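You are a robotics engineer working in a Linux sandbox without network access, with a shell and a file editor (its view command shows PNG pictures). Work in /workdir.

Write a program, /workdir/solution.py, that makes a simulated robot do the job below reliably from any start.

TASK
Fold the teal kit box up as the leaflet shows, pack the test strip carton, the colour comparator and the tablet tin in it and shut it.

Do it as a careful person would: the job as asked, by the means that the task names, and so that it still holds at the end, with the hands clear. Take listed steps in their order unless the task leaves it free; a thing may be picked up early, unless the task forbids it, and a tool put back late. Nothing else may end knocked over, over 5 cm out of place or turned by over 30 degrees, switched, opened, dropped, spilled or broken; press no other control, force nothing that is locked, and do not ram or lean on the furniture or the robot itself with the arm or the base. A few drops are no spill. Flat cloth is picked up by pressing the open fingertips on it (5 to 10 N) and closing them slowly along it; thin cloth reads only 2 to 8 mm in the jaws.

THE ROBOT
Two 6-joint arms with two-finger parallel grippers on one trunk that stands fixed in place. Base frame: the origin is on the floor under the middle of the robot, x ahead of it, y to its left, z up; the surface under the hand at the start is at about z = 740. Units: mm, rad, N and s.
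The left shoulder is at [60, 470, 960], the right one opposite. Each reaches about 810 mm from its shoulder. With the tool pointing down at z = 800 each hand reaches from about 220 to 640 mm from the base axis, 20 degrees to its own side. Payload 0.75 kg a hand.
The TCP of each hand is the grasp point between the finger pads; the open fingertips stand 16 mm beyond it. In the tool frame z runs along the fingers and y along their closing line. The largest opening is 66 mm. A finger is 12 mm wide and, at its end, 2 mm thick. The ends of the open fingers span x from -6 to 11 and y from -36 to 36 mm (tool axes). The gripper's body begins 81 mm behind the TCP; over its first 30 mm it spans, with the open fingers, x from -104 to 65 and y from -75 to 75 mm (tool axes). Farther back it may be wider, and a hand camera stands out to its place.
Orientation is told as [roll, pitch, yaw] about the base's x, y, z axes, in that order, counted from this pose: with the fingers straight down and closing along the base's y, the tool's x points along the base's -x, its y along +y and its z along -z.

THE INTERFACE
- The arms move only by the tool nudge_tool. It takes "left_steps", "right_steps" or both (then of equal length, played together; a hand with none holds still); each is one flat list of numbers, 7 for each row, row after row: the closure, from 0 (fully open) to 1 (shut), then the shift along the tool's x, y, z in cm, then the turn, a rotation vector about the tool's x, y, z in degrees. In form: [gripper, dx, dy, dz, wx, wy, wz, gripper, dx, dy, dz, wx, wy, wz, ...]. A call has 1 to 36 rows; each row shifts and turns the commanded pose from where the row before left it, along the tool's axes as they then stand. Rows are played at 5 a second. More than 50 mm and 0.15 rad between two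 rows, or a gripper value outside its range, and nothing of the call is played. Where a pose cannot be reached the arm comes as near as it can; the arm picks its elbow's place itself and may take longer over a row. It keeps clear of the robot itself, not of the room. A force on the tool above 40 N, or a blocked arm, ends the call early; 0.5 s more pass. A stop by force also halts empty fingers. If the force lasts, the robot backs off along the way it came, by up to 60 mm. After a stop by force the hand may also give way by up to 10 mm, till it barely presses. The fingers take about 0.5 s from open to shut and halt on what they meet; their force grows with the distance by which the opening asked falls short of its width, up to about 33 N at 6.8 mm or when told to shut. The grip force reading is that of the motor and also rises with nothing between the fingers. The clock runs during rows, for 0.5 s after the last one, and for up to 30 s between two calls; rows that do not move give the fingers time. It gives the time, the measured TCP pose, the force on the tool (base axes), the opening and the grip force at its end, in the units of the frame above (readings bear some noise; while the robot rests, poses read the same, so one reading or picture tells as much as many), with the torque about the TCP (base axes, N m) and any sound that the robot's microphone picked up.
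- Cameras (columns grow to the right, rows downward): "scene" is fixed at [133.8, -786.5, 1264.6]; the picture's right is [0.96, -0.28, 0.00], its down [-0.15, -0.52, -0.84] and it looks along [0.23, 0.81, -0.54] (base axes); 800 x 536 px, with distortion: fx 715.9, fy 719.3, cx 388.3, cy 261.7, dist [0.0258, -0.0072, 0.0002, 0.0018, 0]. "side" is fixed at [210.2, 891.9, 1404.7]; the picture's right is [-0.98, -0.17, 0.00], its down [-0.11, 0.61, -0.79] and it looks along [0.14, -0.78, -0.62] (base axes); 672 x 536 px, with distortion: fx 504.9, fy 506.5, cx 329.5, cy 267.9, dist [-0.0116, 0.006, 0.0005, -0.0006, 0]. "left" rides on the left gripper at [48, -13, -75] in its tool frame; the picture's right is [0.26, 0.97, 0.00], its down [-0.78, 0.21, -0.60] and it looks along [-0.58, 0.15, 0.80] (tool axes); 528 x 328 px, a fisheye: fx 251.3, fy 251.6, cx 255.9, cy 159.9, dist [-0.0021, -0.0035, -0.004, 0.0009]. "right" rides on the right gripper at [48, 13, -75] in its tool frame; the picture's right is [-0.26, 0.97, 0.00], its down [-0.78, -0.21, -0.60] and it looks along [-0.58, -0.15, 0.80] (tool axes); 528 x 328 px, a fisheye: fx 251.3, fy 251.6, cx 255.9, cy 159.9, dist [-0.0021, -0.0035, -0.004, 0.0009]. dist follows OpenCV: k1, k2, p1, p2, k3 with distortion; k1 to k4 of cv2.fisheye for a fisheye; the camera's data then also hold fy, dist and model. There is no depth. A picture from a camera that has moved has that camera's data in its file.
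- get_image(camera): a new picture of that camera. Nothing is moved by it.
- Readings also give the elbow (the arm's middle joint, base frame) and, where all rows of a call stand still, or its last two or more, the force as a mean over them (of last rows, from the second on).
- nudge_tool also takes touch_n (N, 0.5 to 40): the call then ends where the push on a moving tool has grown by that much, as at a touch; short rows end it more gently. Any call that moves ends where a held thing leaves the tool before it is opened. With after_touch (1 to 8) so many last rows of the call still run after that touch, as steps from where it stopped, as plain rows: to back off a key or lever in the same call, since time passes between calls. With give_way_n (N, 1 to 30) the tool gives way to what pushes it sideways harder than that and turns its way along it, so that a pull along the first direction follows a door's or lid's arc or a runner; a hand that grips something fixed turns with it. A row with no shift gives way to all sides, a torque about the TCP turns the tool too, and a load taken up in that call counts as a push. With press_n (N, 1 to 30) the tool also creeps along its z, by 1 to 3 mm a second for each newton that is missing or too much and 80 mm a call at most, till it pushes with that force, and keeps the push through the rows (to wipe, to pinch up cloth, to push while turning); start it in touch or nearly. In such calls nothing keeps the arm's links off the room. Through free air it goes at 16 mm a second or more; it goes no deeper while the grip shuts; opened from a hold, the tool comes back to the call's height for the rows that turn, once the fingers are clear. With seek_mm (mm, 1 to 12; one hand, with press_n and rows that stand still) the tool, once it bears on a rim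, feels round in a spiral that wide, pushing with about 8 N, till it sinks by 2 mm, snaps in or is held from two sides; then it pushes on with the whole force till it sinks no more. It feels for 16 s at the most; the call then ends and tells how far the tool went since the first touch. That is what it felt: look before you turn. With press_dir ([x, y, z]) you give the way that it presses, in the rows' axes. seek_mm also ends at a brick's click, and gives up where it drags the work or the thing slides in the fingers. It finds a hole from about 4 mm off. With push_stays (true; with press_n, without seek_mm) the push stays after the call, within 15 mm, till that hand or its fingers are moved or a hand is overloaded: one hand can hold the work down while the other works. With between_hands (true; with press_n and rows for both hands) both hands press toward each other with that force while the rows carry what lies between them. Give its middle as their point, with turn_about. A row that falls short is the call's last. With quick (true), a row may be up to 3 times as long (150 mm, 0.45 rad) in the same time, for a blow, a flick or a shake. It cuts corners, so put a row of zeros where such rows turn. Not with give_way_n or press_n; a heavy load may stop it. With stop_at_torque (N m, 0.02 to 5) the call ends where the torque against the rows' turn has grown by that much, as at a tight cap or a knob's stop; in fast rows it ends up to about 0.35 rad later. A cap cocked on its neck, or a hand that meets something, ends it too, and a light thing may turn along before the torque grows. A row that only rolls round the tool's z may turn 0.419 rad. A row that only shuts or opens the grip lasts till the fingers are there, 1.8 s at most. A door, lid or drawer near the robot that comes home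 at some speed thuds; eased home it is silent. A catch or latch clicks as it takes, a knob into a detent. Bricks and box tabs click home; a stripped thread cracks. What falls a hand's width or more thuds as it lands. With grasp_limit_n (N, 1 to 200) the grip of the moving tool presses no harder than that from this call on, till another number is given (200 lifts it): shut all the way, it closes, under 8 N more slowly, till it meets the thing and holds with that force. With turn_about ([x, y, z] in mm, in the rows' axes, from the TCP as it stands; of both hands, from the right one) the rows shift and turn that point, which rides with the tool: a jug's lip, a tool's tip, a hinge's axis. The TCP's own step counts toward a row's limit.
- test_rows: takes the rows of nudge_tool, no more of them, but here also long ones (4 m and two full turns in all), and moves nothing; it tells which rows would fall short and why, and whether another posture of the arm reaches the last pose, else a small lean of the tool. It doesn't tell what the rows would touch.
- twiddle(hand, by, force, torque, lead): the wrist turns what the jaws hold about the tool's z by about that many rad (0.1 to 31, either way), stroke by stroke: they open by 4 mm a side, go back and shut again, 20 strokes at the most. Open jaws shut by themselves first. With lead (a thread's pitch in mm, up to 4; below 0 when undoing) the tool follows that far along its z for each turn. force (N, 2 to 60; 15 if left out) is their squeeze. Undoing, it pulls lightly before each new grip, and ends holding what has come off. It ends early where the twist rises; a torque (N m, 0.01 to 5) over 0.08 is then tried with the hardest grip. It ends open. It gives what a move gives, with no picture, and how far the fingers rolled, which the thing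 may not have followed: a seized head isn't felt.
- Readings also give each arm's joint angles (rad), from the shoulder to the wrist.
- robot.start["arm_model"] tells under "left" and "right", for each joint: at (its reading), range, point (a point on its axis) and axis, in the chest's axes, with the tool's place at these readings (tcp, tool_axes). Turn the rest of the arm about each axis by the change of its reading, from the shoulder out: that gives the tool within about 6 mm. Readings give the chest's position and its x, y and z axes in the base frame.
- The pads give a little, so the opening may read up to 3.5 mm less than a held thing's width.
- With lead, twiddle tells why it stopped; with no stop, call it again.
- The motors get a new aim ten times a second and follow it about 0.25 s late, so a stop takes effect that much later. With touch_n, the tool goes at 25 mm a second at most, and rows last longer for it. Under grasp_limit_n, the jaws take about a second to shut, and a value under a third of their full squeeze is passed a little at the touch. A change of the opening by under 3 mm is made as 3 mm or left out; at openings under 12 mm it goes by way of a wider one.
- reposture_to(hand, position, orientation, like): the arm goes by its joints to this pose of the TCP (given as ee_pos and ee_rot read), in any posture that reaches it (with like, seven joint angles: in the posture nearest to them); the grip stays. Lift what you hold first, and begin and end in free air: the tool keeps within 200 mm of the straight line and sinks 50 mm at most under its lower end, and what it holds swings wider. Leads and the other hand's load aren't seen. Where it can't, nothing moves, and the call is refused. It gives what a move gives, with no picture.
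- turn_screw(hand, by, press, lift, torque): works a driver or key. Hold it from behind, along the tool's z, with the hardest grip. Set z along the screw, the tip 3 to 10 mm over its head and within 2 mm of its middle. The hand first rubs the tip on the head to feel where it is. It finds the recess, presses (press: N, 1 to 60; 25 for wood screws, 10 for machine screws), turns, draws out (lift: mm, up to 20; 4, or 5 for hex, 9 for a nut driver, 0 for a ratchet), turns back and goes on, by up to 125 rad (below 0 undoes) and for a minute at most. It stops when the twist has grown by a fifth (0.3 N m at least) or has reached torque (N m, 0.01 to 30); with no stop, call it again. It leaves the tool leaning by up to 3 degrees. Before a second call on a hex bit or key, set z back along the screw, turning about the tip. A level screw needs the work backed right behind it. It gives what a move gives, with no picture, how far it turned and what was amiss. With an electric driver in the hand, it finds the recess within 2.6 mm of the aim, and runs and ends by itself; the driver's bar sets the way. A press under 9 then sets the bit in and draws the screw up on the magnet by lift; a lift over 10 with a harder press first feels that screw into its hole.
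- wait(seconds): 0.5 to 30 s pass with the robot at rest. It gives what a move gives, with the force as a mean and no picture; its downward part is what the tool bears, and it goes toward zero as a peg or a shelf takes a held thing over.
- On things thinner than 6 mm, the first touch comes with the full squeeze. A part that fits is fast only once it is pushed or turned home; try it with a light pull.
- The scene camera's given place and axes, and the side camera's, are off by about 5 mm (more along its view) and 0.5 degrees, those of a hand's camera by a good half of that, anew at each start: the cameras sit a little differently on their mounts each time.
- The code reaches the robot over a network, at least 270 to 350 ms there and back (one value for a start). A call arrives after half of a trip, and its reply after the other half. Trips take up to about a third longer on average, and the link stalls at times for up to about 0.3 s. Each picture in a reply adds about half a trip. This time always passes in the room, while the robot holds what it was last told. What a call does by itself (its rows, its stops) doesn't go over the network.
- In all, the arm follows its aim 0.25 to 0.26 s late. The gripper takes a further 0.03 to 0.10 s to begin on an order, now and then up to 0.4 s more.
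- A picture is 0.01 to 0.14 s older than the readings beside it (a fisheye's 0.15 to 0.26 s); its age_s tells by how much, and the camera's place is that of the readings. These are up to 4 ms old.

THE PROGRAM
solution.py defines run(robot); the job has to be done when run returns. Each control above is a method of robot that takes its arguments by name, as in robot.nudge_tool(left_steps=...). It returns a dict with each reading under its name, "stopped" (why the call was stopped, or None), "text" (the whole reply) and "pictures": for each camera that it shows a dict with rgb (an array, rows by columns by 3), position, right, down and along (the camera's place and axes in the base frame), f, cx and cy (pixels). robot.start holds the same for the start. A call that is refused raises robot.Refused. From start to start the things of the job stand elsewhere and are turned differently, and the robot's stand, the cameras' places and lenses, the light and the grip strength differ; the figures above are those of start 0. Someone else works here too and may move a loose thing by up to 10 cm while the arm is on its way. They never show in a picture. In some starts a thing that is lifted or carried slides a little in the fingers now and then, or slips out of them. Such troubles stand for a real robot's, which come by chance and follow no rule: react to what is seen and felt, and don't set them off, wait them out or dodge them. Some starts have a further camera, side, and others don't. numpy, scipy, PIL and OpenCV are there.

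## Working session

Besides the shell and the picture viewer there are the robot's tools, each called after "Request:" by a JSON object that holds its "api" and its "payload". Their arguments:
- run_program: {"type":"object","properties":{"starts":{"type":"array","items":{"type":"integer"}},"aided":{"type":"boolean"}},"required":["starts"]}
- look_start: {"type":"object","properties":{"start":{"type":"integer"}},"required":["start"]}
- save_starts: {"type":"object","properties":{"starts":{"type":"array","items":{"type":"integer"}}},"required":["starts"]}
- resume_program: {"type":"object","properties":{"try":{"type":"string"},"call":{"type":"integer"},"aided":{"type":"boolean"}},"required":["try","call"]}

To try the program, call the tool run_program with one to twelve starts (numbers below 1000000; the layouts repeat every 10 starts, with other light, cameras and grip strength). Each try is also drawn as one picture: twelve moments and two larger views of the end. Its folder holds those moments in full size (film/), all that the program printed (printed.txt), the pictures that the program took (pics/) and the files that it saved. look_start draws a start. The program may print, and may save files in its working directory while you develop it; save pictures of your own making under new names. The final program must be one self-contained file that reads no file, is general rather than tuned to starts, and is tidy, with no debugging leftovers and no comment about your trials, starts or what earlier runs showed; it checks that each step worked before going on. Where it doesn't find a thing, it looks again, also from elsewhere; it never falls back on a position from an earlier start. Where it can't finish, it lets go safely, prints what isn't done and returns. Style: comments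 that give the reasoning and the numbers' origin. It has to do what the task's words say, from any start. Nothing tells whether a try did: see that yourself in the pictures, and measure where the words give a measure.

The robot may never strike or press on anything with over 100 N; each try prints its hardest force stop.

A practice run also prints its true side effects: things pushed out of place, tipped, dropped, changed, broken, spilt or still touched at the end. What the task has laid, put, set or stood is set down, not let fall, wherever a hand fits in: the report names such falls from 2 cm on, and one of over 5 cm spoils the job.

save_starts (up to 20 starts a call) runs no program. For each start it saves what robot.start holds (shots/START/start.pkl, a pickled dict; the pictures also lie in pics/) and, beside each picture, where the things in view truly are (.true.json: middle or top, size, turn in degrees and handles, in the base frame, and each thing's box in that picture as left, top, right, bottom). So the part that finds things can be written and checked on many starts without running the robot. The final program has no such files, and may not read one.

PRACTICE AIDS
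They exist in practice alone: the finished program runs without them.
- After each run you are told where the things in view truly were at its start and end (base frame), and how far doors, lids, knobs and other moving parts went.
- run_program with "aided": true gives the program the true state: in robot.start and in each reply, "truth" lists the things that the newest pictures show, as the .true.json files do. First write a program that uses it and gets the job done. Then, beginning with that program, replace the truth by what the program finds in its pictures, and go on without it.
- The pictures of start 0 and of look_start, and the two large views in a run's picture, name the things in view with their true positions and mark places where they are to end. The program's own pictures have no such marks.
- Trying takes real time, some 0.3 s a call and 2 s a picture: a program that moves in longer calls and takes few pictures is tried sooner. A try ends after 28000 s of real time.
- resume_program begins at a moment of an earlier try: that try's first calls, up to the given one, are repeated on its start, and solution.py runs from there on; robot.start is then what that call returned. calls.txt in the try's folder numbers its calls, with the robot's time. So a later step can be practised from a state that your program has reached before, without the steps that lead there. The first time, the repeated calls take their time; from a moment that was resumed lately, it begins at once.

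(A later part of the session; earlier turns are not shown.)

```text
truly, parts that move: teal kit box inner wall turns from 90 (shut) to 0 (open) degrees: -0 at the start, -0 to 109.4 on the way, 91.8 at the end; teal kit box wall top turns from 90 (shut) to 0 (open) degrees: -0 at the start, -0 to 100.7 on the way, 88.7 at the end; teal kit box front wall turns from 90 (shut) to 0 (open) degrees: -0 at the start, -0.1 to 90.9 on the way, 89.5 at the end; teal kit box right front ear turns from 90 (shut) to 0 (open) degrees: -0 at the start, -0 to 149.3 on the way, 89.6 at the end; teal kit box left front ear turns from 90 (shut) to 0 (open) degrees: -0 at the start, -5.9 to 147.2 on the way, 89.6 at the end; teal kit box back wall turns from 90 (shut) to 0 (open) degrees: -0 at the start, -0.1 to 90.5 on the way, 87.6 at the end; teal kit box left back ear turns from 90 (shut) to 0 (open) degrees: 0 at the start, -5.9 to 147.3 on the way, 89.5 at the end; teal kit box left side turns from 90 (shut) to 0 (open) degrees: 0 at the start, 0 to 137.5 on the way, 89.3 at the end

start 63: the program ran to its end; ended at 1746 s after 657 calls; force stops 0; side effects: none; picture: runs/076_start63/film.png
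truly, at the start (base frame, mm): teal kit box middle [451.0, 79.0, 741.0], turned 11.0 degrees; test strip carton middle [594.0, -320.0, 750.0], turned -121.0 degrees; teal kit box inside top [451.0, 81.0, 743.0], turned 11.0 degrees; colour comparator middle [417.0, 489.0, 751.0], turned -21.0 degrees; tablet tin middle [535.0, -223.0, 750.0], turned -105.0 degrees; teal kit box left front ear middle [347.0, -52.0, 741.0], turned to -0.0 degrees (shut 90.0, open 0.0); teal kit box left side middle [326.0, 54.0, 741.0], turned to 0.0 degrees (shut 90.0, open 0.0); teal kit box wall top middle [479.0, -57.0, 741.0], turned to -0.0 degrees (shut 90.0, open 0.0); teal kit box inner wall middle [484.0, -85.0, 741.0], turned to -0.0 degrees (shut 90.0, open 0.0); teal kit box front wall middle [473.0, -27.0, 741.0], turned to -0.0 degrees (shut 90.0, open 0.0); teal kit box left back ear middle [305.0, 159.0, 741.0], turned to 0.0 degrees (shut 90.0, open 0.0); teal kit box back wall middle [430.0, 185.0, 741.0], turned to -0.0 degrees (shut 90.0, open 0.0); teal kit box left lid wing middle [294.0, 266.0, 741.0], turned to 0.0 degrees (shut 90.0, open 0.0); teal kit box lid middle [410.0, 286.0, 741.0], turned to 0.0 degrees (shut 90.0, open 0.0); teal kit box right front ear middle [598.0, -1.0, 741.0], turned to -0.0 degrees (shut 90.0, open 0.0); teal kit box right back ear middle [556.0, 210.0, 741.0], turned to 0.0 degrees (shut 90.0, open 0.0)
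truly, at the end (base frame, mm): teal kit box middle [362.0, -3.0, 741.0], turned -8.0 degrees; test strip carton middle [393.0, -33.0, 753.0], turned 172.0 degrees; teal kit box inside top [362.0, -1.0, 743.0], turned -8.0 degrees; colour comparator middle [400.0, 26.0, 754.0], turned -8.0 degrees; tablet tin middle [309.0, 4.0, 753.0], turned -104.0 degrees; teal kit box wall top middle [351.0, -80.0, 794.0], turned to 90.7 degrees (shut 90.0, open 0.0); teal kit box lid flap middle [353.0, -73.0, 773.0], turned to 86.4 degrees (shut 90.0, open 0.0); teal kit box front wall middle [351.0, -84.0, 768.0], turned to 89.5 degrees (shut 90.0, open 0.0); teal kit box inner wall middle [352.0, -77.0, 768.0], turned to 89.7 degrees (shut 90.0, open 0.0); teal kit box right front ear middle [423.0, -90.0, 768.0], turned to 89.6 degrees (shut 90.0, open 0.0); teal kit box left front ear middle [280.0, -71.0, 768.0], turned to 89.6 degrees (shut 90.0, open 0.0); teal kit box lid middle [363.0, 4.0, 795.0], turned to 92.0 degrees (shut 90.0, open 0.0); teal kit box right lid wing middle [459.0, -12.0, 775.0], turned to 87.9 degrees (shut 90.0, open 0.0); teal kit box right side middle [463.0, -16.0, 768.0], turned to 89.3 degrees (shut 90.0, open 0.0); teal kit box left lid wing middle [266.0, 14.0, 775.0], turned to 87.9 degrees (shut 90.0, open 0.0); teal kit box left side middle [261.0, 11.0, 768.0], turned to 89.3 degrees (shut 90.0, open 0.0)
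truly, parts that move: teal kit box left front ear turns from 90 (shut) to 0 (open) degrees: -0 at the start, -2 to 147.6 on the way, 89.6 at the end; teal kit box left side turns from 90 (shut) to 0 (open) degrees: 0 at the start, 0 to 135.4 on the way, 89.3 at the end; teal kit box wall top turns from 90 (shut) to 0 (open) degrees: -0 at the start, -0.9 to 105.5 on the way, 90.7 at the end; teal kit box inner wall turns from 90 (shut) to 0 (open) degrees: -0 at the start, -0 to 109 on the way, 89.7 at the end; teal kit box front wall turns from 90 (shut) to 0 (open) degrees: -0 at the start, -0.1 to 91.2 on the way, 89.5 at the end; teal kit box left back ear turns from 90 (shut) to 0 (open) degrees: 0 at the start, -2 to 145.9 on the way, 89.4 at the end; teal kit box back wall turns from 90 (shut) to 0 (open) degrees: -0 at the start, -0 to 90.5 on the way, 87.6 at the end; teal kit box left lid wing turns from 90 (shut) to 0 (open) degrees: 0 at the start, 0 to 146.1 on the way, 87.9 at the end

start 64: the program ran to its end; ended at 1713 s after 646 calls; force stops 0; side effects: none; picture: runs/076_start64/film.png
truly, at the start (base frame, mm): teal kit box middle [376.0, -27.0, 741.0], turned -6.0 degrees; test strip carton middle [318.0, -272.0, 750.0], turned -11.0 degrees; teal kit box inside top [376.0, -26.0, 743.0], turned -6.0 degrees; colour comparator middle [326.0, 389.0, 751.0], turned 124.0 degrees; tablet tin middle [527.0, -296.0, 750.0], turned 23.0 degrees; teal kit box back wall middle [387.0, 80.0, 741.0], turned to -0.0 degrees (shut 90.0, open 0.0); teal kit box lid middle [397.0, 183.0, 741.0], turned to 0.0 degrees (shut 90.0, open 0.0); teal kit box right back ear middle [514.0, 67.0, 741.0], turned to 0.0 degrees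 (shut 90.0, open 0.0); teal kit box right lid wing middle [514.0, 174.0, 741.0], turned to 0.0 degrees (shut 90.0, open 0.0); teal kit box left back ear middle [259.0, 92.0, 741.0], turned to 0.0 degrees (shut 90.0, open 0.0); teal kit box left lid wing middle [280.0, 198.0, 741.0], turned to 0.0 degrees (shut 90.0, open 0.0); teal kit box inner wall middle [359.0, -194.0, 741.0], turned to -0.0 degrees (shut 90.0, open 0.0); teal kit box right side middle [503.0, -40.0, 741.0], turned to 0.0 degrees (shut 90.0, open 0.0); teal kit box wall top middle [362.0, -165.0, 741.0], turned to -0.0 degrees (shut 90.0, open 0.0); teal kit box front wall middle [365.0, -135.0, 741.0], turned to -0.0 degrees (shut 90.0, open 0.0); teal kit box lid flap middle [407.0, 281.0, 741.0], turned to 0.0 degrees (shut 90.0, open 0.0)
truly, at the end (base frame, mm): teal kit box middle [366.0, -2.0, 741.0], turned -5.0 degrees; test strip carton middle [400.0, -31.0, 753.0], turned -5.0 degrees; teal kit box inside top [366.0, 0.0, 743.0], turned -5.0 degrees; colour comparator middle [408.0, 27.0, 754.0], turned 175.0 degrees; tablet tin middle [313.0, 6.0, 753.0], turned 24.0 degrees; teal kit box wall top middle [359.0, -80.0, 794.0], turned to 91.3 degrees (shut 90.0, open 0.0); teal kit box front wall middle [358.0, -84.0, 768.0], turned to 89.5 degrees (shut 90.0, open 0.0); teal kit box lid flap middle [359.0, -73.0, 771.0], turned to 85.6 degrees (shut 90.0, open 0.0); teal kit box inner wall middle [359.0, -77.0, 768.0], turned to 89.2 degrees (shut 90.0, open 0.0); teal kit box right front ear middle [431.0, -87.0, 768.0], turned to 89.6 degrees (shut 90.0, open 0.0); teal kit box left front ear middle [286.0, -74.0, 768.0], turned to 89.6 degrees (shut 90.0, open 0.0); teal kit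 box lid middle [366.0, 5.0, 794.0], turned to 92.8 degrees (shut 90.0, open 0.0); teal kit box right lid wing middle [463.0, -7.0, 773.0], turned to 88.0 degrees (shut 90.0, open 0.0); teal kit box right side middle [467.0, -11.0, 768.0], turned to 89.4 degrees (shut 90.0, open 0.0); teal kit box left lid wing middle [269.0, 10.0, 773.0], turned to 88.0 degrees (shut 90.0, open 0.0); teal kit box left side middle [264.0, 7.0, 768.0], turned to 89.4 degrees (shut 90.0, open 0.0)
truly, parts that move: teal kit box back wall turns from 90 (shut) to 0 (open) degrees: -0 at the start, -0.3 to 90.5 on the way, 87.6 at the end; teal kit box lid turns from 90 (shut) to 0 (open) degrees: 0 at the start, -9.4 to 92.8 on the way, 92.8 at the end; teal kit box right back ear turns from 90 (shut) to 0 (open) degrees: 0 at the start, -0.4 to 149 on the way, 89.5 at the end; teal kit box right lid wing turns from 90 (shut) to 0 (open) degrees: 0 at the start, 0 to 147.4 on the way, 88 at the end; teal kit box left back ear turns from 90 (shut) to 0 (open) degrees: 0 at the start, -2 to 144.8 on the way, 89.5 at the end; teal kit box left lid wing turns from 90 (shut) to 0 (open) degrees: 0 at the start, -0.5 to 147 on the way, 88 at the end; teal kit box inner wall turns from 90 (shut) to 0 (open) degrees: -0 at the start, -1.5 to 109 on the way, 89.2 at the end; teal kit box right side turns from 90 (shut) to 0 (open) degrees: 0 at the start, 0 to 134.4 on the way, 89.4 at the end

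start 65: the program ran to its end; ended at 1731 s after 645 calls; force stops 0; side effects: none; picture: runs/076_start65/film.png
truly, at the start (base frame, mm): teal kit box middle [428.0, 2.0, 741.0], turned 22.0 degrees; test strip carton middle [418.0, -370.0, 750.0], turned 155.0 degrees; teal kit box inside top [428.0, 4.0, 743.0], turned 22.0 degrees; colour comparator middle [411.0, 429.0, 751.0], turned 11.0 degrees; tablet tin middle [570.0, -250.0, 750.0], turned 2.0 degrees; teal kit box back wall middle [387.0, 102.0, 741.0], turned to -0.0 degrees (shut 90.0, open 0.0); teal kit box lid middle [348.0, 198.0, 741.0], turned to -0.0 degrees (shut 90.0, open 0.0); teal kit box right back ear middle [506.0, 150.0, 741.0], turned to 0.0 degrees (shut 90.0, open 0.0); teal kit box right lid wing middle [455.0, 245.0, 741.0], turned to 0.0 degrees (shut 90.0, open 0.0); teal kit box left back ear middle [269.0, 53.0, 741.0], turned to 0.0 degrees (shut 90.0, open 0.0); teal kit box left lid wing middle [238.0, 156.0, 741.0], turned to 0.0 degrees (shut 90.0, open 0.0); teal kit box right side middle [547.0, 51.0, 741.0], turned to 0.0 degrees (shut 90.0, open 0.0); teal kit box lid flap middle [311.0, 289.0, 741.0], turned to 0.0 degrees (shut 90.0, open 0.0); teal kit box left front ear middle [351.0, -146.0, 741.0], turned to -0.0 degrees (shut 90.0, open 0.0); teal kit box left side middle [310.0, -47.0, 741.0], turned to 0.0 degrees (shut 90.0, open 0.0); teal kit box inner wall middle [492.0, -153.0, 741.0], turned to -0.0 degrees (shut 90.0, open 0.0)
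truly, at the end (base frame, mm): teal kit box middle [365.0, 2.0, 741.0], turned -6.0 degrees; test strip carton middle [397.0, -26.0, 753.0], turned 175.0 degrees; teal kit box inside top [365.0, 4.0, 743.0], turned -6.0 degrees; colour comparator middle [409.0, 31.0, 754.0], turned -5.0 degrees; tablet tin middle [312.0, 4.0, 753.0], turned 3.0 degrees; teal kit box wall top middle [357.0, -76.0, 794.0], turned to 90.9 degrees (shut 90.0, open 0.0); teal kit box lid flap middle [358.0, -68.0, 773.0], turned to 87.3 degrees (shut 90.0, open 0.0); teal kit box front wall middle [357.0, -79.0, 768.0], turned to 89.5 degrees (shut 90.0, open 0.0); teal kit box inner wall middle [358.0, -72.0, 768.0], turned to 88.6 degrees (shut 90.0, open 0.0); teal kit box right front ear middle [429.0, -83.0, 768.0], turned to 89.6 degrees (shut 90.0, open 0.0); teal kit box left front ear middle [285.0, -69.0, 768.0], turned to 89.6 degrees (shut 90.0, open 0.0); teal kit box lid middle [366.0, 9.0, 795.0], turned to 92.1 degrees (shut 90.0, open 0.0); teal kit box right lid wing middle [462.0, -4.0, 774.0], turned to 88.4 degrees (shut 90.0, open 0.0); teal kit box right side middle [466.0, -8.0, 768.0], turned to 89.3 degrees (shut 90.0, open 0.0); teal kit box left lid wing middle [268.0, 15.0, 774.0], turned to 88.2 degrees (shut 90.0, open 0.0); teal kit box left side middle [264.0, 12.0, 768.0], turned to 89.3 degrees (shut 90.0, open 0.0)
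truly, parts that move: teal kit box back wall turns from 90 (shut) to 0 (open) degrees: -0 at the start, -1.1 to 90.5 on the way, 87.6 at the end; teal kit box lid turns from 90 (shut) to 0 (open) degrees: -0 at the start, -7.9 to 92.1 on the way, 92.1 at the end; teal kit box right back ear turns from 90 (shut) to 0 (open) degrees: 0 at the start, -0.7 to 149.8 on the way, 89.4 at the end; teal kit box right lid wing turns from 90 (shut) to 0 (open) degrees: 0 at the start, 0 to 149.7 on the way, 88.4 at the end; teal kit box left back ear turns from 90 (shut) to 0 (open) degrees: 0 at the start, -3.5 to 146.6 on the way, 89.4 at the end; teal kit box left lid wing turns from 90 (shut) to 0 (open) degrees: 0 at the start, 0 to 149 on the way, 88.2 at the end; teal kit box right side turns from 90 (shut) to 0 (open) degrees: 0 at the start, 0 to 134.6 on the way, 89.3 at the end; teal kit box lid flap turns from 90 (shut) to 0 (open) degrees: 0 at the start, -22.9 to 108.6 on the way, 87.3 at the end

start 66: the program ran to its end; ended at 1840 s after 715 calls; force stops 0; side effects: none; picture: runs/076_start66/film.png
truly, at the start (base frame, mm): teal kit box middle [410.0, 38.0, 741.0], turned 9.0 degrees; test strip carton middle [412.0, -226.0, 750.0], turned -16.0 degrees; teal kit box inside top [409.0, 40.0, 743.0], turned 9.0 degrees; colour comparator middle [421.0, 496.0, 751.0], turned -142.0 degrees; tablet tin middle [292.0, -171.0, 750.0], turned -179.0 degrees; teal kit box left front ear middle [300.0, -88.0, 741.0], turned to -0.0 degrees (shut 90.0, open 0.0); teal kit box front wall middle [426.0, -69.0, 741.0], turned to -0.0 degrees (shut 90.0, open 0.0); teal kit box wall top middle [431.0, -98.0, 741.0], turned to -0.0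 degrees (shut 90.0, open 0.0); teal kit box inner wall middle [435.0, -127.0, 741.0], turned to -0.0 degrees (shut 90.0, open 0.0); teal kit box left back ear middle [267.0, 125.0, 741.0], turned to 0.0 degrees (shut 90.0, open 0.0); teal kit box left side middle [283.0, 18.0, 741.0], turned to 0.0 degrees (shut 90.0, open 0.0); teal kit box back wall middle [393.0, 145.0, 741.0], turned to -0.0 degrees (shut 90.0, open 0.0); teal kit box left lid wing middle [261.0, 232.0, 741.0], turned to 0.0 degrees (shut 90.0, open 0.0); teal kit box lid middle [377.0, 247.0, 741.0], turned to 0.0 degrees (shut 90.0, open 0.0); teal kit box right front ear middle [553.0, -49.0, 741.0], turned to -0.0 degrees (shut 90.0, open 0.0); teal kit box lid flap middle [362.0, 344.0, 741.0], turned to 0.0 degrees (shut 90.0, open 0.0)
truly, at the end (base frame, mm): teal kit box middle [367.0, -6.0, 741.0], turned -7.0 degrees; test strip carton middle [406.0, -34.0, 753.0], turned -6.0 degrees; teal kit box inside top [367.0, -4.0, 743.0], turned -7.0 degrees; colour comparator middle [403.0, 25.0, 754.0], turned 174.0 degrees; tablet tin middle [312.0, -1.0, 753.0], turned -178.0 degrees; teal kit box wall top middle [358.0, -84.0, 794.0], turned to 90.6 degrees (shut 90.0, open 0.0); teal kit box lid flap middle [359.0, -76.0, 773.0], turned to 86.4 degrees (shut 90.0, open 0.0); teal kit box front wall middle [358.0, -87.0, 768.0], turned to 89.5 degrees (shut 90.0, open 0.0); teal kit box inner wall middle [358.0, -80.0, 768.0], turned to 89.9 degrees (shut 90.0, open 0.0); teal kit box left front ear middle [286.0, -75.0, 768.0], turned to 89.6 degrees (shut 90.0, open 0.0); teal kit box lid middle [368.0, 2.0, 795.0], turned to 92.0 degrees (shut 90.0, open 0.0); teal kit box right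 lid wing middle [464.0, -13.0, 775.0], turned to 88.3 degrees (shut 90.0, open 0.0); teal kit box right side middle [468.0, -17.0, 768.0], turned to 89.3 degrees (shut 90.0, open 0.0); teal kit box left lid wing middle [270.0, 9.0, 775.0], turned to 87.9 degrees (shut 90.0, open 0.0); teal kit box left side middle [266.0, 6.0, 768.0], turned to 89.3 degrees (shut 90.0, open 0.0); teal kit box back wall middle [376.0, 77.0, 768.0], turned to 87.6 degrees (shut 90.0, open 0.0)
truly, parts that move: teal kit box left front ear turns from 90 (shut) to 0 (open) degrees: -0 at the start, -1 to 147.7 on the way, 89.6 at the end; teal kit box front wall turns from 90 (shut) to 0 (open) degrees: -0 at the start, -0.1 to 90.3 on the way, 89.5 at the end; teal kit box wall top turns from 90 (shut) to 0 (open) degrees: -0 at the start, -0 to 105.1 on the way, 90.6 at the end; teal kit box inner wall turns from 90 (shut) to 0 (open) degrees: -0 at the start, -0 to 109.3 on the way, 89.9 at the end; teal kit box left back ear turns from 90 (shut) to 0 (open) degrees: 0 at the start, -0.9 to 147 on the way, 89.4 at the end; teal kit box left side turns from 90 (shut) to 0 (open) degrees: 0 at the start, 0 to 134.7 on the way, 89.3 at the end; teal kit box back wall turns from 90 (shut) to 0 (open) degrees: -0 at the start, -1.5 to 90.5 on the way, 87.6 at the end; teal kit box left lid wing turns from 90 (shut) to 0 (open) degrees: 0 at the start, 0 to 147.8 on the way, 87.9 at the end

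start 67: the program ran to its end; ended at 1631 s after 599 calls; force stops 0; side effects: none; picture: runs/076_start67/film.png
truly, at the start (base frame, mm): teal kit box middle [390.0, -102.0, 741.0], turned -8.0 degrees; test strip carton middle [604.0, -270.0, 750.0], turned 143.0 degrees; teal kit box inside top [390.0, -100.0, 743.0], turned -8.0 degrees; colour comparator middle [507.0, 349.0, 751.0], turned -95.0 degrees; tablet tin middle [379.0, -441.0, 750.0], turned -24.0 degrees; teal kit box inner wall middle [366.0, -268.0, 741.0], turned to -0.0 degrees (shut 90.0, open 0.0); teal kit box wall top middle [370.0, -239.0, 741.0], turned to -0.0 degrees (shut 90.0, open 0.0); teal kit box left back ear middle [278.0, 23.0, 741.0], turned to 0.0 degrees (shut 90.0, open 0.0); teal kit box right front ear middle [501.0, -227.0, 741.0], turned to -0.0 degrees (shut 90.0, open 0.0); teal kit box front wall middle [374.0, -209.0, 741.0], turned to -0.0 degrees (shut 90.0, open 0.0); teal kit box left lid wing middle [304.0, 127.0, 741.0], turned to 0.0 degrees (shut 90.0, open 0.0); teal kit box left side middle [263.0, -84.0, 741.0], turned to 0.0 degrees (shut 90.0, open 0.0); teal kit box back wall middle [405.0, 5.0, 741.0], turned to -0.0 degrees (shut 90.0, open 0.0); teal kit box lid middle [420.0, 107.0, 741.0], turned to 0.0 degrees (shut 90.0, open 0.0); teal kit box right side middle [516.0, -120.0, 741.0], turned to 0.0 degrees (shut 90.0, open 0.0); teal kit box left front ear middle [248.0, -190.0, 741.0], turned to -0.0 degrees (shut 90.0, open 0.0)
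truly, at the end (base frame, mm): teal kit box middle [357.0, -10.0, 741.0], turned -7.0 degrees; test strip carton middle [390.0, -40.0, 753.0], turned 172.0 degrees; teal kit box inside top [357.0, -8.0, 743.0], turned -7.0 degrees; colour comparator middle [391.0, 20.0, 754.0], turned -8.0 degrees; tablet tin middle [304.0, -6.0, 753.0], turned -21.0 degrees; teal kit box wall top middle [346.0, -87.0, 795.0], turned to 89.2 degrees (shut 90.0, open 0.0); teal kit box front wall middle [346.0, -91.0, 768.0], turned to 89.5 degrees (shut 90.0, open 0.0); teal kit box lid flap middle [347.0, -80.0, 771.0], turned to 85.7 degrees (shut 90.0, open 0.0); teal kit box inner wall middle [347.0, -84.0, 769.0], turned to 91.3 degrees (shut 90.0, open 0.0); teal kit box right front ear middle [418.0, -97.0, 768.0], turned to 89.6 degrees (shut 90.0, open 0.0); teal kit box lid middle [358.0, -2.0, 794.0], turned to 92.8 degrees (shut 90.0, open 0.0); teal kit box left front ear middle [275.0, -78.0, 768.0], turned to 89.6 degrees (shut 90.0, open 0.0); teal kit box right lid wing middle [454.0, -18.0, 773.0], turned to 88.0 degrees (shut 90.0, open 0.0); teal kit box right side middle [458.0, -23.0, 768.0], turned to 89.4 degrees (shut 90.0, open 0.0); teal kit box left lid wing middle [260.0, 7.0, 773.0], turned to 88.5 degrees (shut 90.0, open 0.0); teal kit box left side middle [256.0, 4.0, 768.0], turned to 89.4 degrees (shut 90.0, open 0.0)
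truly, parts that move: teal kit box inner wall turns from 90 (shut) to 0 (open) degrees: -0 at the start, -0 to 109.6 on the way, 91.3 at the end; teal kit box wall top turns from 90 (shut) to 0 (open) degrees: -0 at the start, -0 to 102.3 on the way, 89.2 at the end; teal kit box left back ear turns from 90 (shut) to 0 (open) degrees: 0 at the start, -2.2 to 147.9 on the way, 89.5 at the end; teal kit box right front ear turns from 90 (shut) to 0 (open) degrees: -0 at the start, -0.3 to 149.4 on the way, 89.6 at the end; teal kit box front wall turns from 90 (shut) to 0 (open) degrees: -0 at the start, -0.1 to 90.2 on the way, 89.5 at the end; teal kit box left lid wing turns from 90 (shut) to 0 (open) degrees: 0 at the start, -0.2 to 149.3 on the way, 88.5 at the end; teal kit box left side turns from 90 (shut) to 0 (open) degrees: 0 at the start, -0.1 to 135.5 on the way, 89.4 at the end; teal kit box back wall turns from 90 (shut) to 0 (open) degrees: -0 at the start, -0.3 to 90.5 on the way, 87.6 at the end

start 68: the program ran to its end; ended at 1737 s after 676 calls; force stops 0; side effects: none; picture: runs/076_start68/film.png
truly, at the start (base frame, mm): teal kit box middle [429.0, -91.0, 741.0], turned -1.0 degrees; test strip carton middle [409.0, -470.0, 750.0], turned -64.0 degrees; teal kit box inside top [429.0, -89.0, 743.0], turned -1.0 degrees; colour comparator middle [606.0, 281.0, 751.0], turned 107.0 degrees; tablet tin middle [365.0, -339.0, 750.0], turned 180.0 degrees; teal kit box left back ear middle [304.0, 20.0, 741.0], turned to 0.0 degrees (shut 90.0, open 0.0); teal kit box back wall middle [432.0, 18.0, 741.0], turned to -0.0 degrees (shut 90.0, open 0.0); teal kit box inner wall middle [426.0, -258.0, 741.0], turned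 to -0.0 degrees (shut 90.0, open 0.0); teal kit box left lid wing middle [317.0, 126.0, 741.0], turned to 0.0 degrees (shut 90.0, open 0.0); teal kit box left side middle [301.0, -88.0, 741.0], turned to 0.0 degrees (shut 90.0, open 0.0); teal kit box lid middle [434.0, 121.0, 741.0], turned to 0.0 degrees (shut 90.0, open 0.0); teal kit box wall top middle [426.0, -229.0, 741.0], turned to -0.0 degrees (shut 90.0, open 0.0); teal kit box front wall middle [427.0, -199.0, 741.0], turned to -0.0 degrees (shut 90.0, open 0.0); teal kit box left front ear middle [299.0, -195.0, 741.0], turned to -0.0 degrees (shut 90.0, open 0.0); teal kit box right back ear middle [560.0, 14.0, 741.0], turned to 0.0 degrees (shut 90.0, open 0.0); teal kit box lid flap middle [436.0, 219.0, 741.0], turned to 0.0 degrees (shut 90.0, open 0.0)
truly, at the end (base frame, mm): teal kit box middle [367.0, -6.0, 741.0], turned -6.0 degrees; test strip carton middle [401.0, -36.0, 753.0], turned -7.0 degrees; teal kit box inside top [368.0, -5.0, 743.0], turned -6.0 degrees; colour comparator middle [406.0, 23.0, 754.0], turned 174.0 degrees; tablet tin middle [316.0, 0.0, 753.0], turned -156.0 degrees; teal kit box wall top middle [359.0, -84.0, 794.0], turned to 92.3 degrees (shut 90.0, open 0.0); teal kit box lid flap middle [360.0, -76.0, 773.0], turned to 86.5 degrees (shut 90.0, open 0.0); teal kit box front wall middle [358.0, -88.0, 768.0], turned to 89.5 degrees (shut 90.0, open 0.0); teal kit box inner wall middle [359.0, -81.0, 768.0], turned to 87.9 degrees (shut 90.0, open 0.0); teal kit box right front ear middle [431.0, -92.0, 768.0], turned to 89.6 degrees (shut 90.0, open 0.0); teal kit box left front ear middle [287.0, -76.0, 768.0], turned to 89.6 degrees (shut 90.0, open 0.0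); teal kit box lid middle [368.0, 1.0, 795.0], turned to 92.2 degrees (shut 90.0, open 0.0); teal kit box right lid wing middle [465.0, -13.0, 774.0], turned to 88.0 degrees (shut 90.0, open 0.0); teal kit box right side middle [469.0, -18.0, 768.0], turned to 89.5 degrees (shut 90.0, open 0.0); teal kit box left lid wing middle [271.0, 8.0, 774.0], turned to 88.0 degrees (shut 90.0, open 0.0); teal kit box left side middle [266.0, 5.0, 768.0], turned to 89.5 degrees (shut 90.0, open 0.0)
truly, parts that move: teal kit box left back ear turns from 90 (shut) to 0 (open) degrees: 0 at the start, -2.2 to 144.7 on the way, 89.5 at the end; teal kit box back wall turns from 90 (shut) to 0 (open) degrees: -0 at the start, -0.5 to 90.5 on the way, 87.6 at the end; teal kit box inner wall turns from 90 (shut) to 0 (open) degrees: -0 at the start, -0.9 to 109.6 on the way, 87.9 at the end; teal kit box left lid wing turns from 90 (shut) to 0 (open) degrees: 0 at the start, -0.2 to 147.6 on the way, 88 at the end; teal kit box left side turns from 90 (shut) to 0 (open) degrees: 0 at the start, 0 to 135.5 on the way, 89.5 at the end; teal kit box lid turns from 90 (shut) to 0 (open) degrees: 0 at the start, -5.7 to 92.2 on the way, 92.2 at the end; teal kit box wall top turns from 90 (shut) to 0 (open) degrees: -0 at the start, -0 to 110.5 on the way, 92.3 at the end; teal kit box front wall turns from 90 (shut) to 0 (open) degrees: -0 at the start, -0 to 91 on the way, 89.5 at the end

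start 69: the program ran to its end; ended at 1673 s after 629 calls; force stops 0; side effects: none; picture: runs/076_start69/film.png
truly, at the start (base frame, mm): teal kit box middle [438.0, -37.0, 741.0], turned -8.0 degrees; test strip carton middle [481.0, -373.0, 750.0], turned 58.0 degrees; teal kit box inside top [439.0, -35.0, 743.0], turned -8.0 degrees; colour comparator middle [329.0, 403.0, 751.0], turned -85.0 degrees; tablet tin middle [360.0, -394.0, 750.0], turned -110.0 degrees; teal kit box left back ear middle [326.0, 86.0, 741.0], turned to 0.0 degrees (shut 90.0, open 0.0); teal kit box left side middle [311.0, -20.0, 741.0], turned to 0.0 degrees (shut 90.0, open 0.0); teal kit box inner wall middle [417.0, -203.0, 741.0], turned to -0.0 degrees (shut 90.0, open 0.0); teal kit box left lid wing middle [350.0, 191.0, 741.0], turned to 0.0 degrees (shut 90.0, open 0.0); teal kit box wall top middle [420.0, -174.0, 741.0], turned to -0.0 degrees (shut 90.0, open 0.0); teal kit box front wall middle [424.0, -145.0, 741.0], turned to -0.0 degrees (shut 90.0, open 0.0); teal kit box back wall middle [453.0, 70.0, 741.0], turned to -0.0 degrees (shut 90.0, open 0.0); teal kit box left front ear middle [297.0, -127.0, 741.0], turned to -0.0 degrees (shut 90.0, open 0.0); teal kit box lid middle [466.0, 172.0, 741.0], turned to 0.0 degrees (shut 90.0, open 0.0); teal kit box right front ear middle [551.0, -161.0, 741.0], turned to -0.0 degrees (shut 90.0, open 0.0); teal kit box lid flap middle [479.0, 270.0, 741.0], turned to 0.0 degrees (shut 90.0, open 0.0)
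truly, at the end (base frame, mm): teal kit box middle [373.0, -4.0, 741.0], turned -5.0 degrees; test strip carton middle [408.0, -32.0, 753.0], turned -5.0 degrees; teal kit box inside top [373.0, -2.0, 743.0], turned -5.0 degrees; colour comparator middle [410.0, 24.0, 754.0], turned -5.0 degrees; tablet tin middle [317.0, 1.0, 753.0], turned -106.0 degrees; teal kit box wall top middle [366.0, -82.0, 795.0], turned to 89.6 degrees (shut 90.0, open 0.0); teal kit box front wall middle [366.0, -85.0, 768.0], turned to 89.5 degrees (shut 90.0, open 0.0); teal kit box lid flap middle [367.0, -74.0, 771.0], turned to 85.7 degrees (shut 90.0, open 0.0); teal kit box inner wall middle [366.0, -79.0, 768.0], turned to 90.9 degrees (shut 90.0, open 0.0); teal kit box left front ear middle [294.0, -76.0, 768.0], turned to 89.6 degrees (shut 90.0, open 0.0); teal kit box lid middle [373.0, 4.0, 794.0], turned to 92.8 degrees (shut 90.0, open 0.0); teal kit box right lid wing middle [470.0, -8.0, 773.0], turned to 88.3 degrees (shut 90.0, open 0.0); teal kit box right side middle [474.0, -12.0, 768.0], turned to 89.4 degrees (shut 90.0, open 0.0); teal kit box left lid wing middle [276.0, 9.0, 773.0], turned to 88.3 degrees (shut 90.0, open 0.0); teal kit box left side middle [271.0, 5.0, 768.0], turned to 89.4 degrees (shut 90.0, open 0.0); teal kit box back wall middle [380.0, 79.0, 768.0], turned to 87.6 degrees (shut 90.0, open 0.0)
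truly, parts that move: teal kit box left back ear turns from 90 (shut) to 0 (open) degrees: 0 at the start, -0.3 to 149.2 on the way, 89.5 at the end; teal kit box left side turns from 90 (shut) to 0 (open) degrees: 0 at the start, -0.1 to 133.8 on the way, 89.4 at the end; teal kit box inner wall turns from 90 (shut) to 0 (open) degrees: -0 at the start, -0 to 109.3 on the way, 90.9 at the end; teal kit box left lid wing turns from 90 (shut) to 0 (open) degrees: 0 at the start, 0 to 148.9 on the way, 88.3 at the end; teal kit box wall top turns from 90 (shut) to 0 (open) degrees: -0 at the start, -0 to 103.1 on the way, 89.6 at the end; teal kit box front wall turns from 90 (shut) to 0 (open) degrees: -0 at the start, -0.1 to 91 on the way, 89.5 at the end; teal kit box back wall turns from 90 (shut) to 0 (open) degrees: -0 at the start, -1.6 to 90.5 on the way, 87.6 at the end; teal kit box left front ear turns from 90 (shut) to 0 (open) degrees: -0 at the start, -0.5 to 147.7 on the way, 89.6 at the end
```

```bash
cd /workdir; md5sum solution.py keep/kit_1310.py; ls runs | tail -15; ls runs/076_start60; cat runs/076_start60/printed.txt; wc -l solution.py; ls runs/076_start60/pics | wc -l
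```

```text
ecf90cb5760e3273def4d0462cf142cf  solution.py
ecf90cb5760e3273def4d0462cf142cf  keep/kit_1310.py
075_start54
075_start55
075_start56
075_start57
075_start59
076_start60
076_start61
076_start62
076_start63
076_start64
076_start65
076_start66
076_start67
076_start68
076_start69
calls.txt
film
film.png
pics
printed.txt
solution.py
Not done: pack the items, shut the box (could not pack the colour comparator).
1715 solution.py
618
```

```bash
cd /workdir; cat rep.py; cat build.sh; wc -l src/*.py
```

```text
"""offline: calibration and last surveys from a run's pictures"""
import sys,glob,json,pickle,os; sys.path.insert(0,'/workdir/dev')
import util
from kit import *
np.set_printoptions(precision=1,suppress=True,linewidth=200)
def pics(run):
    out=[]
    for f in sorted(glob.glob(f'/workdir/runs/{run}/pics/*.json')):
        if 'true' in f: continue
        n,c=os.path.basename(f)[:-5].split('_'); out.append((int(n),c,f))
    return out
def load(f):
    p=json.load(open(f)); p['rgb']=cv2.imread(f[:-4]+'png')[...,::-1].copy(); return p
class R(Lookout):
    def __init__(s,run):
        s.P=[p for p in pics(run) if p[0]>0]; s.k=0
        st=util.load(0); s.robot=None; s.arms={h:Arm(h,st) for h in SIDE}; s.mounts={h:camera_mount(a,st) for h,a in s.arms.items()}; s.box=None
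    def move(s,*a,**k): pass
    def view(s,c):
        n,cc,f=s.P[s.k]; s.k+=1; assert c==cc,(n,c,cc)
        return View(c,load(f),s.mounts,s.calibration)
def calibrated(run):
    r=R(run); f=f'/tmp/cal_{run}.pkl'
    if os.path.exists(f): r.calibration=pickle.load(open(f,'rb'))
    else: r.calibrate(); pickle.dump(r.calibration,open(f,'wb'))
    return r
SHUT=dict.fromkeys(list(PANELS)[1:7],88)|LOCKED|{'back wall':88,'lid':92,'near wing':88,'far wing':88,'flap':86}
def last_views(r,back=0):
    r.k=len(r.P)-5-5*back; return [r.view(c) for c in('left','right','left','right','scene')]
if __name__=='__main__':
    r=calibrated('072_start48')
    box=Box([367,-2,np.radians(-7)],SHUT|LID_OPEN|{'flap':63})
    tucked = {'near wing': 88, 'far wing': 88, 'flap': 88}
    outcomes = [{'back wall': wall, 'lid': lid} | tucked for wall, lid in ((90, 90), (42, 20), (54, 54))]
    for back in (3,2,1,0):
        V=last_views(r,back); folds=[n for n in PANELS if n in outcomes[0]]
        box=measure_box(V,[*(box.folded(o) for o in outcomes),box],folds,r.calibration)
        print(box.pose*[1,1,57.3],{k:round(box.angles[k],1) for k in folds},agreement(V,box),{k:round(v,1) for k,v in box.doubt.items()})
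cd /workdir; cat src/p*.py > dev/kit.py
  293 src/p1_arms.py
  325 src/p2_sight.py
  192 src/p3_things.py
   99 src/p4_job.py
  435 src/p5_folds.py
  202 src/p6_items.py
  169 src/p7_main.py
 1715 total
```

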